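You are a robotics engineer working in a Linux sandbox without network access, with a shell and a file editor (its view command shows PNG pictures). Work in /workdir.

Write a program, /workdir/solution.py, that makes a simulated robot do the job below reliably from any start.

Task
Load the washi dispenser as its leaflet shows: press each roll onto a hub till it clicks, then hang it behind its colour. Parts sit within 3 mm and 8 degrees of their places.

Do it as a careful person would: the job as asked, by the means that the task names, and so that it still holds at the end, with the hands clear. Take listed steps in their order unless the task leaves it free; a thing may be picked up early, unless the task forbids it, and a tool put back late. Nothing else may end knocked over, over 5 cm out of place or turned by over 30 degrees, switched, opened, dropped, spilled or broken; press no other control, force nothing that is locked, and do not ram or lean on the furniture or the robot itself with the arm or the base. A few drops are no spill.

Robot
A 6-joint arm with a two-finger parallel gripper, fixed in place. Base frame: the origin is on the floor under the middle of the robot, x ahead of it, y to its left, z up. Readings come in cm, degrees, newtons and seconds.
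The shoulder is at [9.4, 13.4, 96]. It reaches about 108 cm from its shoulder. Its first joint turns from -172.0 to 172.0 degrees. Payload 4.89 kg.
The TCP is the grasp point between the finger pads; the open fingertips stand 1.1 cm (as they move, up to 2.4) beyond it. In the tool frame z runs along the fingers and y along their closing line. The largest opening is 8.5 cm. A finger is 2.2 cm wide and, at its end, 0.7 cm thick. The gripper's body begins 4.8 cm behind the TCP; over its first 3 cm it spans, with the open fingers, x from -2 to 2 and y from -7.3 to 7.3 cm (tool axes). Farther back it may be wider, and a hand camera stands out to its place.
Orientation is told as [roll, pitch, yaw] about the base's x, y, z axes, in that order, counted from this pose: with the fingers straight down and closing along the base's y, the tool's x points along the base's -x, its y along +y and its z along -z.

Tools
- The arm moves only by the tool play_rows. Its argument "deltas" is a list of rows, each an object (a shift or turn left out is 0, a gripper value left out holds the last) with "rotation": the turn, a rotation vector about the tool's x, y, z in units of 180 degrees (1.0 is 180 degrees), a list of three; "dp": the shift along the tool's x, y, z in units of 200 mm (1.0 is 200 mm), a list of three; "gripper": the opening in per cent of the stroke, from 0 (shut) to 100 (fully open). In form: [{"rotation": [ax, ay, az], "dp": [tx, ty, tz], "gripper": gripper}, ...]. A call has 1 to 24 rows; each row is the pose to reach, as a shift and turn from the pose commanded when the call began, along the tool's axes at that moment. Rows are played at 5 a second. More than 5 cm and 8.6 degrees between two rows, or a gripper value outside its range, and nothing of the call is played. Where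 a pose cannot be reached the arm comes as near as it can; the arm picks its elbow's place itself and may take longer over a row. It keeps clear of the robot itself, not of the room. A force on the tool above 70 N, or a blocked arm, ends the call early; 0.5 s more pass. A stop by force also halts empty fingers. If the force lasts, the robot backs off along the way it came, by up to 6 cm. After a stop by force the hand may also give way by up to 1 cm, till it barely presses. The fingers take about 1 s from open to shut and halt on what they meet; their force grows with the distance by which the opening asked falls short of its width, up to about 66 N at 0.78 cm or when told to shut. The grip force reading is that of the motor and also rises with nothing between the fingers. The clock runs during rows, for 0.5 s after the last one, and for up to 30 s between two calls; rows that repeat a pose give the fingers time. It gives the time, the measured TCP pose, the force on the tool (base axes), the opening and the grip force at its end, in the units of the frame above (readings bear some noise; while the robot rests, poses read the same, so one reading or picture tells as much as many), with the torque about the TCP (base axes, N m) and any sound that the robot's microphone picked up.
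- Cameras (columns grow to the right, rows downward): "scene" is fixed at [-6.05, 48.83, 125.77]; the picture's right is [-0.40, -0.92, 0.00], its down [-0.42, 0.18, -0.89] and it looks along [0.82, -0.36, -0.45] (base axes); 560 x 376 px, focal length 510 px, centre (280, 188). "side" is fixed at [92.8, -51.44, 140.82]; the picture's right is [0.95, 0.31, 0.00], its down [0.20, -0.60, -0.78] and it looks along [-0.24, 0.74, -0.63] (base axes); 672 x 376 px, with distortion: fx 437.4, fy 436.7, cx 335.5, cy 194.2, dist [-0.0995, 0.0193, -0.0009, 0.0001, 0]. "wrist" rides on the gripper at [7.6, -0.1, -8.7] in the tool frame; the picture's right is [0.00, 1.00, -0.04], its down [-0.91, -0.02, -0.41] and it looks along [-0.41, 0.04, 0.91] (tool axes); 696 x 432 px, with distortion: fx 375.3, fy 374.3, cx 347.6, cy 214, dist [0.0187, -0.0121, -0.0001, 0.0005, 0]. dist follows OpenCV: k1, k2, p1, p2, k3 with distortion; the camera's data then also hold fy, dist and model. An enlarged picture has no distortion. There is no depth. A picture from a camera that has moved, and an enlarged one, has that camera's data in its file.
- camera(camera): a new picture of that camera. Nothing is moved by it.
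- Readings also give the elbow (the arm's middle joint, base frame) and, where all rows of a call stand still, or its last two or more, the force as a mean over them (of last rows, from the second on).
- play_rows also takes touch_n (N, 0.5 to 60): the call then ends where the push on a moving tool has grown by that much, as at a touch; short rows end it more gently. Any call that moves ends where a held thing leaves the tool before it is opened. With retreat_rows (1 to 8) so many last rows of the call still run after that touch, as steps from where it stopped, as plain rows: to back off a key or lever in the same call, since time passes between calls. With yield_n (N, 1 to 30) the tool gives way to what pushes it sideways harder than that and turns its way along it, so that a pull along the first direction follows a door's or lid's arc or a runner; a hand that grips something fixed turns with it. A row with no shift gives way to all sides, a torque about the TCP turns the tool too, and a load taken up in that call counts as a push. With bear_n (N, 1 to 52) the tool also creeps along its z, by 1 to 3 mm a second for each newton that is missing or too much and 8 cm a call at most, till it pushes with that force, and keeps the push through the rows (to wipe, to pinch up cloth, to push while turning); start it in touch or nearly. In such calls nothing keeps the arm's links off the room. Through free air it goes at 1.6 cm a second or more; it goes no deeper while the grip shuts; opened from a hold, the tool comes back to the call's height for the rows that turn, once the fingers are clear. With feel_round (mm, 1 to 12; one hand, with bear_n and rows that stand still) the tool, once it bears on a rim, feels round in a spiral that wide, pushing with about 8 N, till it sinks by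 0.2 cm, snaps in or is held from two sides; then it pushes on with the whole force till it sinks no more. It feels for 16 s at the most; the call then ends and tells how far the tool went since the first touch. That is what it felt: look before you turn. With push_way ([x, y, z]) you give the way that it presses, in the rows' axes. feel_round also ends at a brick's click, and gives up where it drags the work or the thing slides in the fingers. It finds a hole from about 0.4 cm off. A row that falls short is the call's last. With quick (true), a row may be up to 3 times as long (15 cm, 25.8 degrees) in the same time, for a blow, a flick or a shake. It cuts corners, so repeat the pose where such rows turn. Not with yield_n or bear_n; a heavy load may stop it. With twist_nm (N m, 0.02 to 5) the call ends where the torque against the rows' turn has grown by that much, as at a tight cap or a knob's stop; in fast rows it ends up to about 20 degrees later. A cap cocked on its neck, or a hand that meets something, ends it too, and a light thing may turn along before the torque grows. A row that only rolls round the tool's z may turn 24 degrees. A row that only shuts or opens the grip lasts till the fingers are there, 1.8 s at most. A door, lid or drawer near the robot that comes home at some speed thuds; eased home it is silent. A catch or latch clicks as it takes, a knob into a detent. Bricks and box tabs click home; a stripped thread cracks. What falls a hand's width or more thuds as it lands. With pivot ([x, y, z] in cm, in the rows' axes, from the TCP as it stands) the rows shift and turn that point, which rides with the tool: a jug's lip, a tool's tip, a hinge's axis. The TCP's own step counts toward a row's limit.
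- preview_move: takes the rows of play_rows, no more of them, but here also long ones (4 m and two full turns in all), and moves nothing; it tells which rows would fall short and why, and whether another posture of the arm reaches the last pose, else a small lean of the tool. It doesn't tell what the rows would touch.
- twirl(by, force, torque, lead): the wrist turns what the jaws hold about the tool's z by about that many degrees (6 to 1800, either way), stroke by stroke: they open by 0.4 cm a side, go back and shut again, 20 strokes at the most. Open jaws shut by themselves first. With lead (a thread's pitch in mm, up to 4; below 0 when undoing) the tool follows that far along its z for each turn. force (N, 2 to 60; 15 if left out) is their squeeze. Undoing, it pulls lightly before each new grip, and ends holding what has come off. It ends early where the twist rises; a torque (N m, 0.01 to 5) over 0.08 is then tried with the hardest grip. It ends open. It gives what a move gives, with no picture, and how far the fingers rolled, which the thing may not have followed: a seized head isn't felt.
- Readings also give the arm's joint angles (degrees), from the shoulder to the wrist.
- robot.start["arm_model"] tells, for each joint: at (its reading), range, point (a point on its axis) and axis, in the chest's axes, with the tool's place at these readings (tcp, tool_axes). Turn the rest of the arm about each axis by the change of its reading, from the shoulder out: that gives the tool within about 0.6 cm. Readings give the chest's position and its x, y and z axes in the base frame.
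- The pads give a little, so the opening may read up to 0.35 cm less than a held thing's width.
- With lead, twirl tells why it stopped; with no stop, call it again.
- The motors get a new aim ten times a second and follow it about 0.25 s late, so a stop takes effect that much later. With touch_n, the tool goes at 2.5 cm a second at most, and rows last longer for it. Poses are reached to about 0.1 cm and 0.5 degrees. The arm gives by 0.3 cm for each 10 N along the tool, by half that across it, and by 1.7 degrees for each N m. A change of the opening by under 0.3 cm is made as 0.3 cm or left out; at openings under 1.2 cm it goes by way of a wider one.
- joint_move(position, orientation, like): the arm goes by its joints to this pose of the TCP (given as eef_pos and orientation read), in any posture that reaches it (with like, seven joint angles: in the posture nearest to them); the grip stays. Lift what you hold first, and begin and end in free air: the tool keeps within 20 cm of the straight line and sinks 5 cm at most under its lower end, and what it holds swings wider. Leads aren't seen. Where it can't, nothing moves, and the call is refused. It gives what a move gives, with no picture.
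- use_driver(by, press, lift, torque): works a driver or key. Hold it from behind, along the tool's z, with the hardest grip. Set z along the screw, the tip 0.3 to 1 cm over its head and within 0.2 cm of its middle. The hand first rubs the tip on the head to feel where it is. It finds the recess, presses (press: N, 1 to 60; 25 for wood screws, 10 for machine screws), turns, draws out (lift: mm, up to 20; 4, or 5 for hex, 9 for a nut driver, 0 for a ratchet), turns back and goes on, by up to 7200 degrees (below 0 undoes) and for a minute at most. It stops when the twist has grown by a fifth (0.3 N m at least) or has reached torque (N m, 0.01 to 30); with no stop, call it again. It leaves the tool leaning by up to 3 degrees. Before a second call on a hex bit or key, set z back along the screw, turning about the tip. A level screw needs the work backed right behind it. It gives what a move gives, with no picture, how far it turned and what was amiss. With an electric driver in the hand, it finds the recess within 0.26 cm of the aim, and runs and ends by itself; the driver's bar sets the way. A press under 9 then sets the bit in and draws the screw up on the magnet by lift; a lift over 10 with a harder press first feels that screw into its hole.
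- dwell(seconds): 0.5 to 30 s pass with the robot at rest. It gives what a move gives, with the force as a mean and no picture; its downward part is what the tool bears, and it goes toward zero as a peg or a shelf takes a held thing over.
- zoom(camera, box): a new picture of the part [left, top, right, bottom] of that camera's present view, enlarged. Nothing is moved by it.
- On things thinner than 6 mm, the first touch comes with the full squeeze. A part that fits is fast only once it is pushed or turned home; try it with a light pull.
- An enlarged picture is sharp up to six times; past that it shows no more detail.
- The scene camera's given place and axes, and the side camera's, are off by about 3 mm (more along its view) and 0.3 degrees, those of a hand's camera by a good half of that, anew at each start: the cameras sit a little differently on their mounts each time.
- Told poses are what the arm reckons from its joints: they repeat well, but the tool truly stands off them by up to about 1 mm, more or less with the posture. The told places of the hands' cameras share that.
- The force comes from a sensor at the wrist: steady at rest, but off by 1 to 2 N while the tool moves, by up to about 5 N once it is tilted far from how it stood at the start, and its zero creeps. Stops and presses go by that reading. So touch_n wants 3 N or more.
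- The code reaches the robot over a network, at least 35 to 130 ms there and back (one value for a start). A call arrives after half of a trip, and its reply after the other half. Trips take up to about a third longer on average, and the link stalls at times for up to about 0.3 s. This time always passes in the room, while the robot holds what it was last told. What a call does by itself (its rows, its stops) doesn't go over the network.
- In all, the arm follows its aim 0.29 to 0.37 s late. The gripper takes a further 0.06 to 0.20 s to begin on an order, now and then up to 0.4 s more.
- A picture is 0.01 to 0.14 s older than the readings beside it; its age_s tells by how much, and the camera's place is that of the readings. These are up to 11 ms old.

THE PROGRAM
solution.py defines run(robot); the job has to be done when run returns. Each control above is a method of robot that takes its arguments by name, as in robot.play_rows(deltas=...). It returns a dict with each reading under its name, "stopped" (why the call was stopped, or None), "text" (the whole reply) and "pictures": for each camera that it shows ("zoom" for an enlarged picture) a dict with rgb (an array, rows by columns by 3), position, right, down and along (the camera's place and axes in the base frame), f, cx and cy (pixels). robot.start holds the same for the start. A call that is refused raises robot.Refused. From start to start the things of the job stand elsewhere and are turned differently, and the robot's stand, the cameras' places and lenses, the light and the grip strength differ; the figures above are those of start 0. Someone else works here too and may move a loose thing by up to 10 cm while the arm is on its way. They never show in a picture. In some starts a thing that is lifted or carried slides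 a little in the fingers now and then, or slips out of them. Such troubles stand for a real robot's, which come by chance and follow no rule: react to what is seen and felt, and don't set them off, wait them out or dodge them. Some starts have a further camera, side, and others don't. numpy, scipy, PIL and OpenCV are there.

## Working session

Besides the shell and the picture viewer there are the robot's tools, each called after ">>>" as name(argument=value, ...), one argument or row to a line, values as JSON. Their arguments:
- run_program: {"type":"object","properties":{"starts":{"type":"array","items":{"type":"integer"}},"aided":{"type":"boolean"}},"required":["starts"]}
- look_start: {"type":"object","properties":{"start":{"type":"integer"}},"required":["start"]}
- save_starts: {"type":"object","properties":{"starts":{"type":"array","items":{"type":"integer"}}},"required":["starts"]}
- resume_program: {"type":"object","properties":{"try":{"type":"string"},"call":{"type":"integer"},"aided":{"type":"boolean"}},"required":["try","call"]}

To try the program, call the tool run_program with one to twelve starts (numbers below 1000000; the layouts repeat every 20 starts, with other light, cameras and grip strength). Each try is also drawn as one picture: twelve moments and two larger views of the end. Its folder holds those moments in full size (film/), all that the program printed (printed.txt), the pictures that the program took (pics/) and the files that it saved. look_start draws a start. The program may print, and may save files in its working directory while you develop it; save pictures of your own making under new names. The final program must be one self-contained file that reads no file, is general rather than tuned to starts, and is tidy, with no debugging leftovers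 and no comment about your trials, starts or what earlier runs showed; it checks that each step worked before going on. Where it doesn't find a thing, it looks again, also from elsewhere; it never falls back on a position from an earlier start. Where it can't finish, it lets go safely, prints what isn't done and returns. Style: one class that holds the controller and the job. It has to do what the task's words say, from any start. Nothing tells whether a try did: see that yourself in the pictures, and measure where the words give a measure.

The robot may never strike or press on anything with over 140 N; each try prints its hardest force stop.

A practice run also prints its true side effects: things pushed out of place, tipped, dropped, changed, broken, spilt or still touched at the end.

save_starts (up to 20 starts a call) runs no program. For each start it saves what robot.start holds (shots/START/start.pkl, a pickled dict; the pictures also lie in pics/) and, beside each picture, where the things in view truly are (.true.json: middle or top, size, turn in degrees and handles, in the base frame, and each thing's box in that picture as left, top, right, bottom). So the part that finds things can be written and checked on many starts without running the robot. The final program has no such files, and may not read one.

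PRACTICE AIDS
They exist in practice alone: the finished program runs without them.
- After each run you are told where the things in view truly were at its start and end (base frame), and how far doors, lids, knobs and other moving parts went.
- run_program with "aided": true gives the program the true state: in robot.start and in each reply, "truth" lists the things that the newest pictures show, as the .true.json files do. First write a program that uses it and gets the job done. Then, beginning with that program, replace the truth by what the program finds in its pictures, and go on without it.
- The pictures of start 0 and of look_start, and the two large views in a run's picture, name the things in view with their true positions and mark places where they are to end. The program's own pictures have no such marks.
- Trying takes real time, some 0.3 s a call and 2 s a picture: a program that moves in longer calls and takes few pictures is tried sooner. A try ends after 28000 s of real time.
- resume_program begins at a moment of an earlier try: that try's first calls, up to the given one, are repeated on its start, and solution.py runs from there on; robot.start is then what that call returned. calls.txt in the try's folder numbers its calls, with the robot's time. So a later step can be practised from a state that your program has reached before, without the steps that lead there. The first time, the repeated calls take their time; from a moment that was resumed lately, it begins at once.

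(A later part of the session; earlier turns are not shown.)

```bash
cd /workdir; wc dev/main.py; sed -n 1,420p dev/main.py
```

```text
 1199  7556 64224 dev/main.py
"""Load the washi dispenser: click each roll onto a hub, then hang it behind its colour.

Lengths are in cm, angles in degrees, forces in N. A pose is (position, matrix of tool axes).
A roll's place is (centre, axis); on a hub, the axis points from the flange to the dome.
"""
import itertools
import math

import cv2
import numpy as np
from scipy import ndimage
from scipy.optimize import least_squares, minimize
from scipy.spatial import cKDTree
from scipy.spatial.transform import Rotation

# The kit's proportions. Its true size is measured, and kept as a factor in `scale`.
ROLL_RADIUS, CORE_RADIUS, ROLL_WIDTH = 2.35, 1.715, 1.46
FLANGE_RADIUS, FLANGE_THICKNESS, BARREL_RADIUS, HUB_LENGTH = 1.86, 0.19, 1.52, 2.88
BLOCK_SIDE, BLOCK_HEIGHT, HUB_SPACING = 14.05, 1.77, 8.27
PITCH, MARK_LENGTH, MARK_WIDTH, MARK_HEIGHT = 3.2, 1.545, 0.885, 3.36
AXLE_BACK, AXLE_HEIGHT, PRONG_HEIGHT = 5.28, 4.19, 5.4
HUES = {"red": 5.0, "orange": 33.0, "green": 103.0, "blue": -144.0}

PAD_HALF_WIDTH = 1.1
SIGHT = 14.0  # a line of sight this far inward of the fingers' direction passes a held roll
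GIVE = np.array([0.015, 0.015, 0.035])  # cm per N along the tool's axes
UP = np.array([0.0, 0.0, 1.0])
FINGERS_DOWN = np.diag([-1.0, 1.0, -1.0])
CORNERS = np.array(list(itertools.product((-1.0, 1.0), repeat=3)))


def unit(v):
    return v / np.maximum(np.linalg.norm(v, axis=-1, keepdims=True), 1e-12)


def about_y(angle):
    c, s = math.cos(math.radians(angle)), math.sin(math.radians(angle))
    return np.array([[c, 0, s], [0, 1, 0], [-s, 0, c]])


def about_z(angle):
    c, s = math.cos(math.radians(angle)), math.sin(math.radians(angle))
    return np.array([[c, -s, 0], [s, c, 0], [0, 0, 1]])


def bearing(v):
    return math.degrees(math.atan2(v[1], v[0]))


def angle_between(a, b):
    return math.degrees(math.acos(np.clip(unit(a) @ unit(b), -1, 1)))


def frame(axis):
    """Axes with z along `axis` and a level y."""
    y = unit(np.cross(UP, axis)) if abs(axis[2]) < 1 - 1e-9 else np.array([0.0, 1.0, 0.0])
    return np.column_stack([np.cross(y, axis), y, axis])


def spokes(axis, count):
    """Evenly spread unit vectors square to `axis`."""
    angles = np.arange(count) * 2 * np.pi / count
    return np.column_stack([np.cos(angles), np.sin(angles)]) @ frame(axis)[:, :2].T


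def lattice(xs, ys, zs):
    return np.stack(np.meshgrid(xs, ys, zs), axis=-1).reshape(-1, 3).astype(float)


def hue_weights(colour):
    """Weights on red, green and blue that respond to this colour and not to grey."""
    c, s = math.cos(math.radians(HUES[colour])), math.sin(math.radians(HUES[colour]))
    return c * np.array([1, -0.5, -0.5]) + s * np.array([0, 0.866, -0.866])


def chroma(rgb):
    """Complex colour: the angle is the hue, the length the saturation."""
    r, g, b = np.moveaxis(np.log(np.float32(rgb) + 8), -1, 0)
    return r - (g + b) / 2 + 0.866j * (g - b)


def sample(image, pixels):
    """Values of an image at a two-dimensional array of pixel positions; zero outside it."""
    return cv2.remap(image, np.float32(pixels), None, cv2.INTER_LINEAR)


def fingertip(opening):
    """How far the fingertips stand beyond the TCP."""
    return float(np.interp(opening, [0.0, 3.0, 4.6, 6.0, 8.5], [2.4, 2.37, 2.2, 1.9, 1.1]))


class WashiLoader:
    """The controller and the job. A step that did not work raises RuntimeError."""

    def __init__(self, robot):
        self.robot = robot
        self.reply = robot.start
        self.aim = self.measured_pose()
        self.opening = robot.start["width"]
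        self.sounds = ""
        self.read_arm_model()
        position, axes = self.aim
        picture = robot.start["pictures"]["wrist"]
        self.lens = (picture["position"] - position) @ axes
        self.lens_slant = angle_between(picture["along"], axes[:, 2])
        self.lens_error = np.zeros(6)
        self.gains = np.ones(3, np.float32)
        self.wood = 0.35
        self.scale = 1.0
        self.table = None
        self.dispenser = None    # middle of the row of colour marks, and its bearing
        self.order = []          # the marks from left to right, which is the leaflet's order
        self.block = None        # middle of the hub block's top, and its bearing
        self.hubs = []           # feet of the hubs that are still free
        self.rolls = {}
        self.lost = set()        # rolls that have to be looked for
        self.clicked = set()
        self.held = None
        self.in_hand = None      # the held roll's place in the tool frame
        self.boards = []         # corners of the leaflets
        self.clutter = np.zeros((0, 3))
        self.obstacles = cKDTree(self.clutter)

    # ------------------------------------------------------------------ the arm's geometry

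    def read_arm_model(self):
        """Link lengths and joint limits, from the arm model turned back to zero."""
        model = self.robot.start["arm_model"]
        real = [i for i, (low, high) in enumerate(model["range"]) if high > low]
        points = np.array([model["point"][i] for i in real] + [model["tcp"]])
        axes = np.array([model["axis"][i] for i in real] + list(model["tool_axes"]))
        for k, i in enumerate(real):
            back = Rotation.from_rotvec(-model["at"][i] * unit(axes[k]), degrees=True)
            points[k + 1:] = points[k] + back.apply(points[k + 1:] - points[k])
            axes[k + 1:] = back.apply(axes[k + 1:])
        self.limits = np.array(model["range"])[real]
        self.shoulder = points[0] + self.robot.start["chest position"]
        self.upper_arm, self.forearm = np.diff(points[1:4, 2])
        self.wrist_length = points[6, 0] - points[4, 0]
        self.side_offset = points[4, 1] - points[0, 1]
        self.hand_length = points[6, 1] - points[4, 1]
        self.zero_axes = np.round(axes[6:]).T

    def pose_of(self, q):
        swing, pitch = about_z(q[0]), about_y(q[1] + q[2] - q[3])
        wrist = (self.upper_arm * about_y(q[1])[:, 2] + self.forearm * about_y(q[1] + q[2])[:, 2]
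                 + self.wrist_length * pitch[:, 0] + [0, self.side_offset, 0])
        roll = Rotation.from_euler("x", -q[4], degrees=True).as_matrix()
        axes = swing @ pitch @ roll @ about_y(q[5]) @ self.zero_axes
        return self.shoulder + swing @ wrist + self.hand_length * axes[:, 2], axes

    def joints_of(self, position, axes):
        """Joint angles with the elbow up, or None where the pose is out of reach."""
        wrist = position - self.hand_length * axes[:, 2] - self.shoulder
        radius = math.hypot(wrist[0], wrist[1])
        if radius < 1.5 * self.side_offset:
            return None
        swing = math.atan2(wrist[1], wrist[0]) - math.asin(self.side_offset / radius)
        m = about_z(-math.degrees(swing)) @ axes @ self.zero_axes.T
        pitch = math.atan2(-m[0, 1], -m[2, 1])
        out = math.sqrt(radius ** 2 - self.side_offset ** 2) - self.wrist_length * math.cos(pitch)
        high = wrist[2] + self.wrist_length * math.sin(pitch)
        a, b = self.upper_arm, self.forearm
        bend = (out ** 2 + high ** 2 - a ** 2 - b ** 2) / (2 * a * b)
        if abs(bend) > 0.97:
            return None
        elbow = math.acos(bend)
        lift = math.atan2(out, high) - math.atan2(b * math.sin(elbow), a + b * bend)
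        q = np.degrees([swing, lift, elbow, lift + elbow - pitch,
                        math.acos(max(-1, min(1, m[1, 1]))), math.atan2(-m[1, 0], m[1, 2])])
        inside = np.all(q > self.limits[:, 0] + 1) and np.all(q < self.limits[:, 1] - 1)
        off_mast = q[0] > -102 and a * math.sin(lift) * math.cos(swing - math.radians(40)) > -10
        return q if inside and off_mast and 15 < q[4] < 165 else None

    def hand_boxes(self, opening):
        """Middles and half sizes of boxes round the hand; the first four are the fingers."""
        side, tip = opening / 2, fingertip(opening)
        paired = [((0, side + 0.35, tip - 1.95), (PAD_HALF_WIDTH, 0.35, 1.95)),
                  ((0, side + 1.05, tip - 2.25), (0.8, 0.35, 1.65)),
                  ((0, side + 1.6, tip - 5.3), (1.5, 1.9, 1.7))]
        boxes = [(np.multiply(middle, (1, sign, 1)), half) for middle, half in paired for sign in (1, -1)]
        boxes += [((0, 0, -6.9), (2.0, 7.3, 2.1)),
                  ((-4.4, 0, -9.9), (1.2, 3.0, 2.0)),
                  (self.lens + (0.5, 0, -1.0), (1.7, 1.7, 1.8))]
        return np.array([box[0] for box in boxes]), np.array([box[1] for box in boxes])

    def arm_spine(self, position, axes, q):
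        """Points along the middle of the wrist and the forearm."""
        swing = about_z(q[0])
        across, ahead = swing[:, 1], swing @ about_y(q[1] + q[2] - q[3])[:, 0]
        wrist = position - self.hand_length * axes[:, 2]
        knee = wrist - self.wrist_length * ahead
        end = knee - self.side_offset * across
        links = [(position - 12 * axes[:, 2], wrist - 3 * axes[:, 2], 6), (wrist, knee - 3 * ahead, 5),
                 (knee, end - 3 * across, 6), (end, end - self.forearm * swing @ about_y(q[1] + q[2])[:, 2], 11)]
        return np.vstack([np.linspace(*link) for link in links])

    # ------------------------------------------------------------------ keeping clear

    def map_obstacles(self, without=None):
        """Gather points on everything that stands on the table, bar the roll `without`."""
        s, parts = self.scale, [self.clutter]
        if self.dispenser is not None:
            along = np.linspace(-7, 7, 25)
            shape = [lattice(along, [-0.8, 0, 0.6], [2.4, MARK_HEIGHT]), lattice(along, np.linspace(1, 8.8, 9), 1.35)]
            faces = lattice(np.arange(-2, 3) * PITCH, [-0.54, 0, 0.54], 0).sum(axis=1)
            for height in np.linspace(1.9, PRONG_HEIGHT, 8):
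                half = np.interp(height, [1.35, PRONG_HEIGHT], [2.05, 1.2])
                shape.append(lattice(faces, [AXLE_BACK - half, AXLE_BACK, AXLE_BACK + half], height))
            parts.append(self.on_dispenser(np.vstack(shape)))
        if self.block is not None:
            across = np.linspace(-0.5, 0.5, 15) * BLOCK_SIDE * s
            parts.append(self.block[:3] + lattice(across, across, -0.4) @ about_z(self.block[3]).T)
        for foot in self.hubs:
            parts += [foot + s * (BARREL_RADIUS * spokes(UP, 16) + 1.6 * UP), [foot + 2.4 * s * UP]]
        for colour, (centre, axis) in self.rolls.items():
            if colour not in (without, self.held):
                for side in (axis / 2, -axis / 2):
                    parts.append(centre + s * (ROLL_RADIUS * spokes(axis, 24) + ROLL_WIDTH * side))
                    if colour in self.clicked:
                        parts.append([centre + s * HUB_LENGTH * side])
        self.obstacles = cKDTree(np.vstack(parts))

    def room(self, position, axes, opening, passing=False):
        """The robot's tightest gap as a share of a comfortable one; -inf where it can't reach."""
        q = self.joints_of(position, axes)
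        if q is None:
            return -math.inf
        if self.table is None:
            return math.inf
        spine = self.arm_spine(position, axes, q)
        arm = min(self.obstacles.query(spine)[0].min(), spine[:, 2].min() - self.table) - 4.4
        middles, halves = self.hand_boxes(opening)
        wanted = [1.0 if passing else 0.35] * 4 + [1.2] * 5
        if passing and self.held:
            centre, axis = self.in_hand
            extent = np.maximum(ROLL_RADIUS * np.sqrt(1 - axis.clip(-1, 1) ** 2) + ROLL_WIDTH / 2 * abs(axis), 1.4)
            middles, halves = np.vstack([middles, centre]), np.vstack([halves, self.scale * extent])
            wanted.append(1.0)
        gaps = position[2] + middles @ axes[2] - halves @ abs(axes[2]) - self.table
        if not passing:
            gaps[:4] += 0.4
        near = self.obstacles.data[self.obstacles.query_ball_point(position - 5 * axes[:, 2], 14)]
        if len(near):
            beyond = abs(((near - position) @ axes)[:, None] - middles) - halves
            apart = np.linalg.norm(beyond.clip(0), axis=2) + beyond.max(axis=2).clip(None, 0)
            gaps = np.minimum(gaps, apart.min(axis=0))
        return min(arm / 2.5, (gaps / wanted).min())

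    def sweep(self, start, goal, straight):
        """Poses from one to the other, the wrist turning within its limits; None if there are none."""
        ends = self.joints_of(*start), self.joints_of(*goal)
        if ends[0] is None or ends[1] is None:
            return None
        change = ends[1] - ends[0]
        count = math.ceil(max(np.linalg.norm(goal[0] - start[0]) / 2.5, abs(change).max() / 5, 1))
        poses, last = [], ends[0]
        for share in np.arange(1, count + 1) / count:
            position, axes = self.pose_of(ends[0] + share * change)
            if straight:
                position = start[0] + share * (goal[0] - start[0])
                q = self.joints_of(position, axes)
                if q is None or abs(q - last).max() > 25 or q[2] > max(ends[0][2], ends[1][2], 145) + 1:
                    return None
                last = q
            poses.append((position, axes))
        return poses

    def route(self, goal):
        """The shortest way through free air to a pose, passing over everything low."""
        start, width, ways = self.aim, self.reply["width"], []
        for rise, straight in itertools.product((0, 4, 9, 16, 28), (True, False)):
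            height = max(min(start[0][2], goal[0][2]), (self.table or 0) + 10.5) + rise
            first, last = [(p + UP * max(0, height - p[2]), axes) for p, axes in (start, goal)]
            middle = (first[0] + last[0]) / 2
            inward = middle + 12 * unit((self.shoulder - middle) * (1, 1, 0))
            for via in ([], [(first[0], last[1])], [(last[0], first[1])], [(inward, first[1]), (inward, last[1])]):
                stops = [start, first, *via, last, goal]
                legs = [self.sweep(a, b, straight) for a, b in zip(stops, stops[1:])]
                if all(legs):
                    strays = self.held is not None and (len(via) > 1 or not straight)
                    ways.append((sum(map(len, legs)) + 40 * strays, sum(legs, [])))
        enough = min(1.3, 0.9 * self.room(*start, width, True), 0.9 * self.room(*goal, width, True)) - 0.1
        best, most = None, min(0.4, enough)
        for _, poses in sorted(ways, key=lambda way: way[0]):
            least = math.inf
            for pose in poses:
                least = min(least, self.room(*pose, width, True))
                if least < most:
                    break
            if least >= enough:
                return poses
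            if least > most:
                best, most = poses, least
        if best is None:
            raise RuntimeError("no free way for the arm")
        return best

    # ------------------------------------------------------------------ moving

    def measured_pose(self):
        turn = Rotation.from_euler("xyz", self.reply["orientation"], degrees=True)
        return np.array(self.reply["eef_pos"], float), turn.as_matrix() @ FINGERS_DOWN

    def play(self, poses, **stops):
        """Play poses as rows. Tells whether a touch ended them."""
        for first in range(0, len(poses), 24):
            part, (origin, axes) = poses[first:first + 24], self.aim
            rows = [{"dp": ((p - origin) @ axes / 20).tolist(),
                     "rotation": (Rotation.from_matrix(axes.T @ r).as_rotvec() / np.pi).tolist(),
                     "gripper": float(min(100, self.opening / 8.5 * 100))} for p, r in part]
            self.reply = self.robot.play_rows(deltas=rows, **stops)
            text, stopped = self.reply["text"], self.reply["stopped"]
            self.sounds += "".join(line for line in text.splitlines() if line.startswith("heard"))
            short = "out of reach" in text
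            self.aim = self.measured_pose() if stopped or short else part[-1]
            if self.held and self.reply["width"] < 1.6 * ROLL_RADIUS * self.scale:
                self.rolls[self.held] = self.at_height(self.aim[0], ROLL_WIDTH / 2), UP
                self.held = None
                raise RuntimeError("the roll slipped from the fingers")
            if stopped and stops:
                return True
            if stopped or short:
                raise RuntimeError(stopped or "the arm fell short of its aim")
        return False

    def follow(self, poses, step=4.0, rest=2, **stops):
        """Go along a string of poses, at most `step` a row, easing in and out."""
        poses = [self.aim] + poses
        turns = [Rotation.from_matrix(a[1].T @ b[1]).as_rotvec(degrees=True) for a, b in zip(poses, poses[1:])]
        shifts = [b[0] - a[0] for a, b in zip(poses, poses[1:])]
        costs = [max(np.linalg.norm(d) / step, np.linalg.norm(t) / 8, 1e-9) for d, t in zip(shifts, turns)]
        marks = np.concatenate([[0], np.cumsum(costs)])
        speeds = np.array([0.4] + [1.0] * math.ceil(marks[-1] - 0.8) + [0.4])
        rows = []
        for at in np.interp(np.cumsum(speeds) / speeds.sum() * marks[-1], marks, np.arange(len(marks))):
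            i = min(int(at), len(costs) - 1)
            turn = Rotation.from_rotvec((at - i) * turns[i], degrees=True).as_matrix()
            rows.append((poses[i][0] + (at - i) * shifts[i], poses[i][1] @ turn))
        return self.play(rows + rows[-1:] * rest, **stops)

    def shift(self, by, **how):
        return self.follow([(self.aim[0] + by, self.aim[1])], **how)

    def travel(self, goal):
        self.follow(self.route(goal))
        self.aim = self.measured_pose()

    def settle_at(self, goal):
        """A short move through free air, repeated till the tool really is there."""
        for _ in range(3):
            self.follow([goal], step=2.0)
            self.aim = self.measured_pose()
            if np.linalg.norm(self.aim[0] - goal[0]) < 0.03:
                break

    def grip(self, opening):
        self.opening = opening
        self.play([self.aim] * 2)

    # ------------------------------------------------------------------ pictures

    def camera_pose(self, view, error=None):
        error = self.lens_error if error is None else error
        axes = np.column_stack([view["right"], view["down"], view["along"]])
        return view["position"] + axes @ error[:3], axes @ cv2.Rodrigues(np.radians(error[3:]))[0]

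    def project(self, view, points, error=None):
        eye, axes = self.camera_pose(view, error)
        local = (points - eye) @ axes
        x, y = np.moveaxis(local[..., :2] / local[..., 2:].clip(0.3), -1, 0)
        k1, k2, p1, p2, k3 = view.get("dist", np.zeros(5))
        r2 = (x * x + y * y).clip(0, 2)
        radial = 1 + r2 * (k1 + r2 * (k2 + r2 * k3))
        u = x * radial + 2 * p1 * x * y + p2 * (r2 + 2 * x * x)
        v = y * radial + 2 * p2 * x * y + p1 * (r2 + 2 * y * y)
        return np.stack([view["cx"] + view["f"] * u, view["cy"] + view.get("fy", view["f"]) * v], axis=-1) - 0.5

    def rays(self, view, pixels):
        matrix = np.array([[view["f"], 0, view["cx"]], [0, view.get("fy", view["f"]), view["cy"]], [0, 0, 1]])
        flat = cv2.undistortPoints(np.float64(pixels).reshape(-1, 1, 2) + 0.5, matrix, view.get("dist"))[:, 0]
        return unit(np.column_stack([flat, np.ones(len(flat))]) @ self.camera_pose(view)[1].T)

    def silhouette(self, view, bodies):
        """Mask of the pixels that these convex bodies cover."""
        mask = np.zeros(view["rgb"].shape[:2], np.uint8)
        for points in bodies:
            cv2.fillConvexPoly(mask, cv2.convexHull(np.int32(self.project(view, points).round())), 1)
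        return mask

    def unhidden(self, view, also=()):
        """Mask of the pixels that show neither the hand nor these other bodies."""
        return np.float32(1 - self.silhouette(view, [*view["hand"], *also]))

    def look(self):
        position, axes = self.measured_pose()
        middles, halves = self.hand_boxes(self.reply["width"])
        hand = [position + (m + CORNERS * (h + 0.1)) @ axes.T for m, h in zip(middles[:7], halves)]
        return dict(self.robot.camera(camera="wrist")["pictures"]["wrist"], hand=hand)

    def enlarge(self, view, points):
        """An enlarged picture of these points, in the colours of the plain one."""
        size = np.array(view["rgb"].shape[1::-1])
        pixels = self.project(view, points).clip(0, size)
        share = np.clip((np.ptp(pixels, axis=0) / size).max() + 0.05, 1 / 6, 1)
        corner = np.clip((pixels.min(axis=0) + pixels.max(axis=0) - share * size) / 2, 0, size - share * size)
        left, top, right, bottom = (int(v) for v in (*corner, *(corner + share * size)))
        close = self.robot.zoom(camera="wrist", box=[left, top, right, bottom])["pictures"]["zoom"]
        tint = view["rgb"][top:bottom, left:right].mean(axis=(0, 1)) / close["rgb"].mean(axis=(0, 1))
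        return dict(close, rgb=np.float32(close["rgb"] * tint), hand=view["hand"])

    def likeness(self, view, shade):
        """How much each pixel looks like a roll's colour, like "wood" or "dark"."""
        rgb = cv2.GaussianBlur(view["rgb"] * self.gains, (0, 0), 0.7)
        if shade == "dark":
            return -np.log(rgb[..., 0] + 8)
        tone = chroma(rgb)
        hue = HUES.get(shade, HUES["orange"])
        span = 45 if shade in ("green", "blue") else 20
        least = {"orange": 1.2, "red": 0.8}.get(shade, 0.35) * self.wood
```

```bash
cd /workdir; cat dev/debug.py; cat dev/rep.py dev/ld.py dev/ed.py dev/t2.py dev/build.sh
```

```text
# ---- development harness
import pickle, time, traceback, builtins
LOG=open('log.txt','w')
def print(*a): builtins.print(*a,file=LOG,flush=True)
def r2(v): return np.round(np.asarray(v,float),2).tolist()
class Spy:
    def __init__(s, robot):
        s.r=robot; s.start=robot.start; s.Refused=robot.Refused; s.truth={}; s.n=0; s.note(robot.start)
    def note(s, rep):
        for t in rep.get('truth') or []:
            s.truth[t['name']]=t
    def __getattr__(s, name):
        def f(**kw):
            rep=getattr(s.r,name)(**kw); s.n+=1; s.note(rep)
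            odd=[l for l in rep['text'].splitlines() if l.startswith('heard') or 'reach' in l]
            if odd or rep['stopped']: print('   #%d t%.0f'%(s.n,rep['t']),odd,(rep['stopped'] or '').replace('the force on the tool changed by as much as was asked','TOUCH')[:(24 if 'by as much' in (rep['stopped'] or '') else 200)],'F',rep.get('wrist_force'),'w',rep.get('width'))
            return rep
        return f
class Dev(WashiLoader):
    k=0
    def dump(self,name,**kw):
        self.k+=1; st={k:v for k,v in self.__dict__.items() if k not in('robot','reply','obstacles','clutter')}
        for key in ('views',):
            if key in kw: kw[key]=[dict(v,rgb=np.float16(v['rgb'])) for v in kw[key]]
        pickle.dump((st,kw),open('d%02d_%s.pkl'%(self.k,name),'wb')); return 'd%02d'%self.k
    def tr(self,n): return self.robot.truth.get(n,{}).get('centre')
    def fit_outline(self,views,*a,**k):
        x,ag=super().fit_outline(views,*a,**k); self.ag=round(float(ag),2)
        if len(x)==11: self.dump('calib',views=views,truth=self.robot.truth)
        return x,ag
    def calibrate(self):
        ok=super().calibrate(); D=self.robot.truth.get('washi dispenser')
        print('calib',ok,self.ag,'disp',r2(self.dispenser),'s %.4f'%self.scale,'table %.2f'%self.table,'lens',r2(self.lens_error),'true',D and (D['foot_top_z'],D['size'],D['yaw']))
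        return ok
    def measure_roll(self,views,colour,place,loose):
        d=self.dump('roll',views=views,colour=colour,place=place,loose=loose)
        p=super().measure_roll(views,colour,place,loose)
        print(' ',d,'roll',colour,'loose' if loose else '',self.ag,p and (r2(p[0]),'d',r2(p[0]-place[0]),'%.1f'%angle_between(p[1],place[1])),'true',self.tr(colour+' washi roll'))
        return p
    def measure_hub(self,view,foot):
        d=self.dump('hub',views=[view],foot=foot)
        p=super().measure_hub(view,foot); print(' ',d,'hub',self.ag,p is not None and (r2(p),r2(p-foot))); return p
    def measure_dispenser(self,view,*a):
        b=self.dispenser.copy(); c=super().measure_dispenser(view,*a)
        d=self.dump('disp',views=[c or view],before=b)
        print(' ',d,'disp',self.ag,r2(self.dispenser-b)); return c
    def lower(self,place,*a):
        try: return super().lower(place,*a)
        finally: self.held and print('  lowered: off',r2(self.held_place()[0]-place[0]),'F',self.reply['wrist_force'])
    def fit_body(self,views,colour,centre,axes):
        d=self.dump('body',views=views,colour=colour,centre=centre,axes=axes); p=super().fit_body(views,colour,centre,axes)
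        t=self.robot.truth.get(colour+' washi roll',{})
        print(' ',d,'body',colour,'%.2f'%self.cover,p and (r2(p),'d',r2(p[0]-centre),'%.1f'%angle_between(p[1],axes[0])),'true',t.get('centre'),t.get('tilt')); return p
    def shows_dome(self,*a):
        r=super().shows_dome(*a); print('  dome %.2f'%self.ratio); return r
    def pick(self,c,*a,**k):
        print('PICK',c,'#%d t%.0f'%(self.robot.n,self.reply['t'])); g=super().pick(c,*a,**k); print('  in hand',r2(self.in_hand),'w',self.reply['width']); return g
def run(robot):
    try: Dev(Spy(robot)).run()
    except Exception: print(traceback.format_exc()[-700:])
import sys,glob,re
for f in sorted(glob.glob(f'runs/{sys.argv[1]}*/log.txt')):
    L=open(f).read().splitlines(); print('==',f[5:-8],[l[:110] for l in L if l.startswith('calib') and not re.match(r'calib True (1.0|0.9)',l)] or '')
    for i,l in enumerate(L):
        m=re.search(r'(roll \w+ (loose)?|hub|disp) ([01]\.\d+)',l); sl=re.search(r"loose.*'d', \[(.*?)\], '(.*?)'",l)
        odd=(m and float(m.group(3))<0.75) or (sl and (max(abs(float(v)) for v in sl.group(1).split(','))>0.25 or float(sl.group(2))>3))
        if odd or re.match(r'(red|orange|green|blue):|.*Error|[Nn]ot done.*\w.*[a-z]\b.*(red|orange|green|blue)|DROP',l) or 'thud' in l or 'reach' in l: print('  ',i,l[:190].strip())
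import sys,glob,pickle,time; sys.path.insert(0,'dev')
import main
from main import *
np.set_printoptions(suppress=True,linewidth=200)
def ld(f):
    st,kw=pickle.load(open(f,'rb')); w=WashiLoader.__new__(WashiLoader); w.__dict__.update(st)
    for v in kw.get('views',[]): v['rgb']=np.float32(v['rgb'])
    return w,kw
class Ed:
    def __init__(s,f='dev/main.py'): s.f=f; s.s=open(f).read()
    def rep(s,a,b):
        assert s.s.count(a)==1,(s.s.count(a),a)
        s.s=s.s.replace(a,b)
    def between(s,a,b,new):
        i=s.s.index(a); j=s.s.index(b,i); s.s=s.s[:i]+new+s.s[j:]
    def save(s): open(s.f,'w').write(s.s)
import sys,glob,pickle,time; sys.path.insert(0,'dev')
from main import *
def world(n):
    w,T=pickle.load(open(f'dev/w{n}.pkl','rb'))
    D=[t for t in T if t['name']=='washi dispenser'][0]
    dz=D['foot_top_z'][0]-w.table; w.table+=dz; w.dispenser[2]+=dz; w.block[2]+=dz; w.hubs=[h+dz*UP for h in w.hubs]
    w.rolls={c:(p+dz*UP,a) for c,(p,a) in w.rolls.items()}
    cl,w.clutter=w.clutter,w.clutter[:0]; w.map_obstacles(); w.clutter=cl[w.obstacles.query(cl)[0]>2.2]
    w.reply=dict(width=5.8); w.aim=(np.array([60,0,110.]),FINGERS_DOWN)
    return w,T
if __name__=='__main__':
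  for n in range(20+int(sys.argv[1]),40,int(sys.argv[2])):
    w,T=world(n); out=[]; t0=time.time(); nr=0
    def go(p):
        global nr
        try: r=w.route(p); nr=max(nr,len(r))
        except RuntimeError as e: out.append('NOROUTE')
        w.aim=p
    for c in w.order:
        w.map_obstacles(c)
        sc=[w.plan_grasp(w.seat(h),w.slot(c),True)[0] for h in w.hubs]; i=int(np.argmax(sc)); foot=w.hubs[i]
        m1,pose,ax=w.plan_grasp(w.rolls[c],w.seat(foot),False)
        if pose is None: out.append(c+' NOGRASP'); continue
        w.map_obstacles(); go((pose[0]+w.way_out(pose[1]),pose[1]))
        w.held=c; w.in_hand=((w.rolls[c][0]-pose[0])@pose[1],ax@pose[1]); w.map_obstacles(); w.aim=(pose[0]+5*UP,pose[1])
        _,spin=w.plan_placing(w.in_hand,w.seat(foot)); p=w.placing_pose(w.in_hand,w.seat(foot),spin); go((p[0]-12*p[1][:,2],p[1]))
        w.held=None; w.hubs.pop(i); w.rolls[c]=w.seat(foot); w.clicked.add(c); w.map_obstacles(c)
        m2,pose2,ax=w.plan_grasp(w.rolls[c],w.slot(c),True)
        if pose2 is None: out.append(c+' NOHANG'); w.rolls[c]=w.slot(c); continue
        w.map_obstacles(); go((pose2[0]+w.way_out(pose2[1]),pose2[1]))
        w.held=c; w.in_hand=((w.rolls[c][0]-pose2[0])@pose2[1],ax@pose2[1]); w.map_obstacles(); w.aim=(pose2[0]+5*UP,pose2[1])
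        _,spin=w.plan_placing(w.in_hand,w.slot(c)); p=w.placing_pose(w.in_hand,w.slot(c),spin); go((p[0]+6*UP,p[1]))
        w.held=None; w.rolls[c]=w.slot(c)
        out.append('%.1f/%d %.1f/%d/%d'%(m1,round(angle_between(-UP,pose[1][:,2])),m2,round(angle_between(-UP,pose2[1][:,2])),spin))
    print(n,' | '.join(out),'route',nr,'t %.0f'%(time.time()-t0),flush=True)
cd /workdir; cat dev/main.py dev/debug.py > solution.py; python -m py_compile solution.py
```

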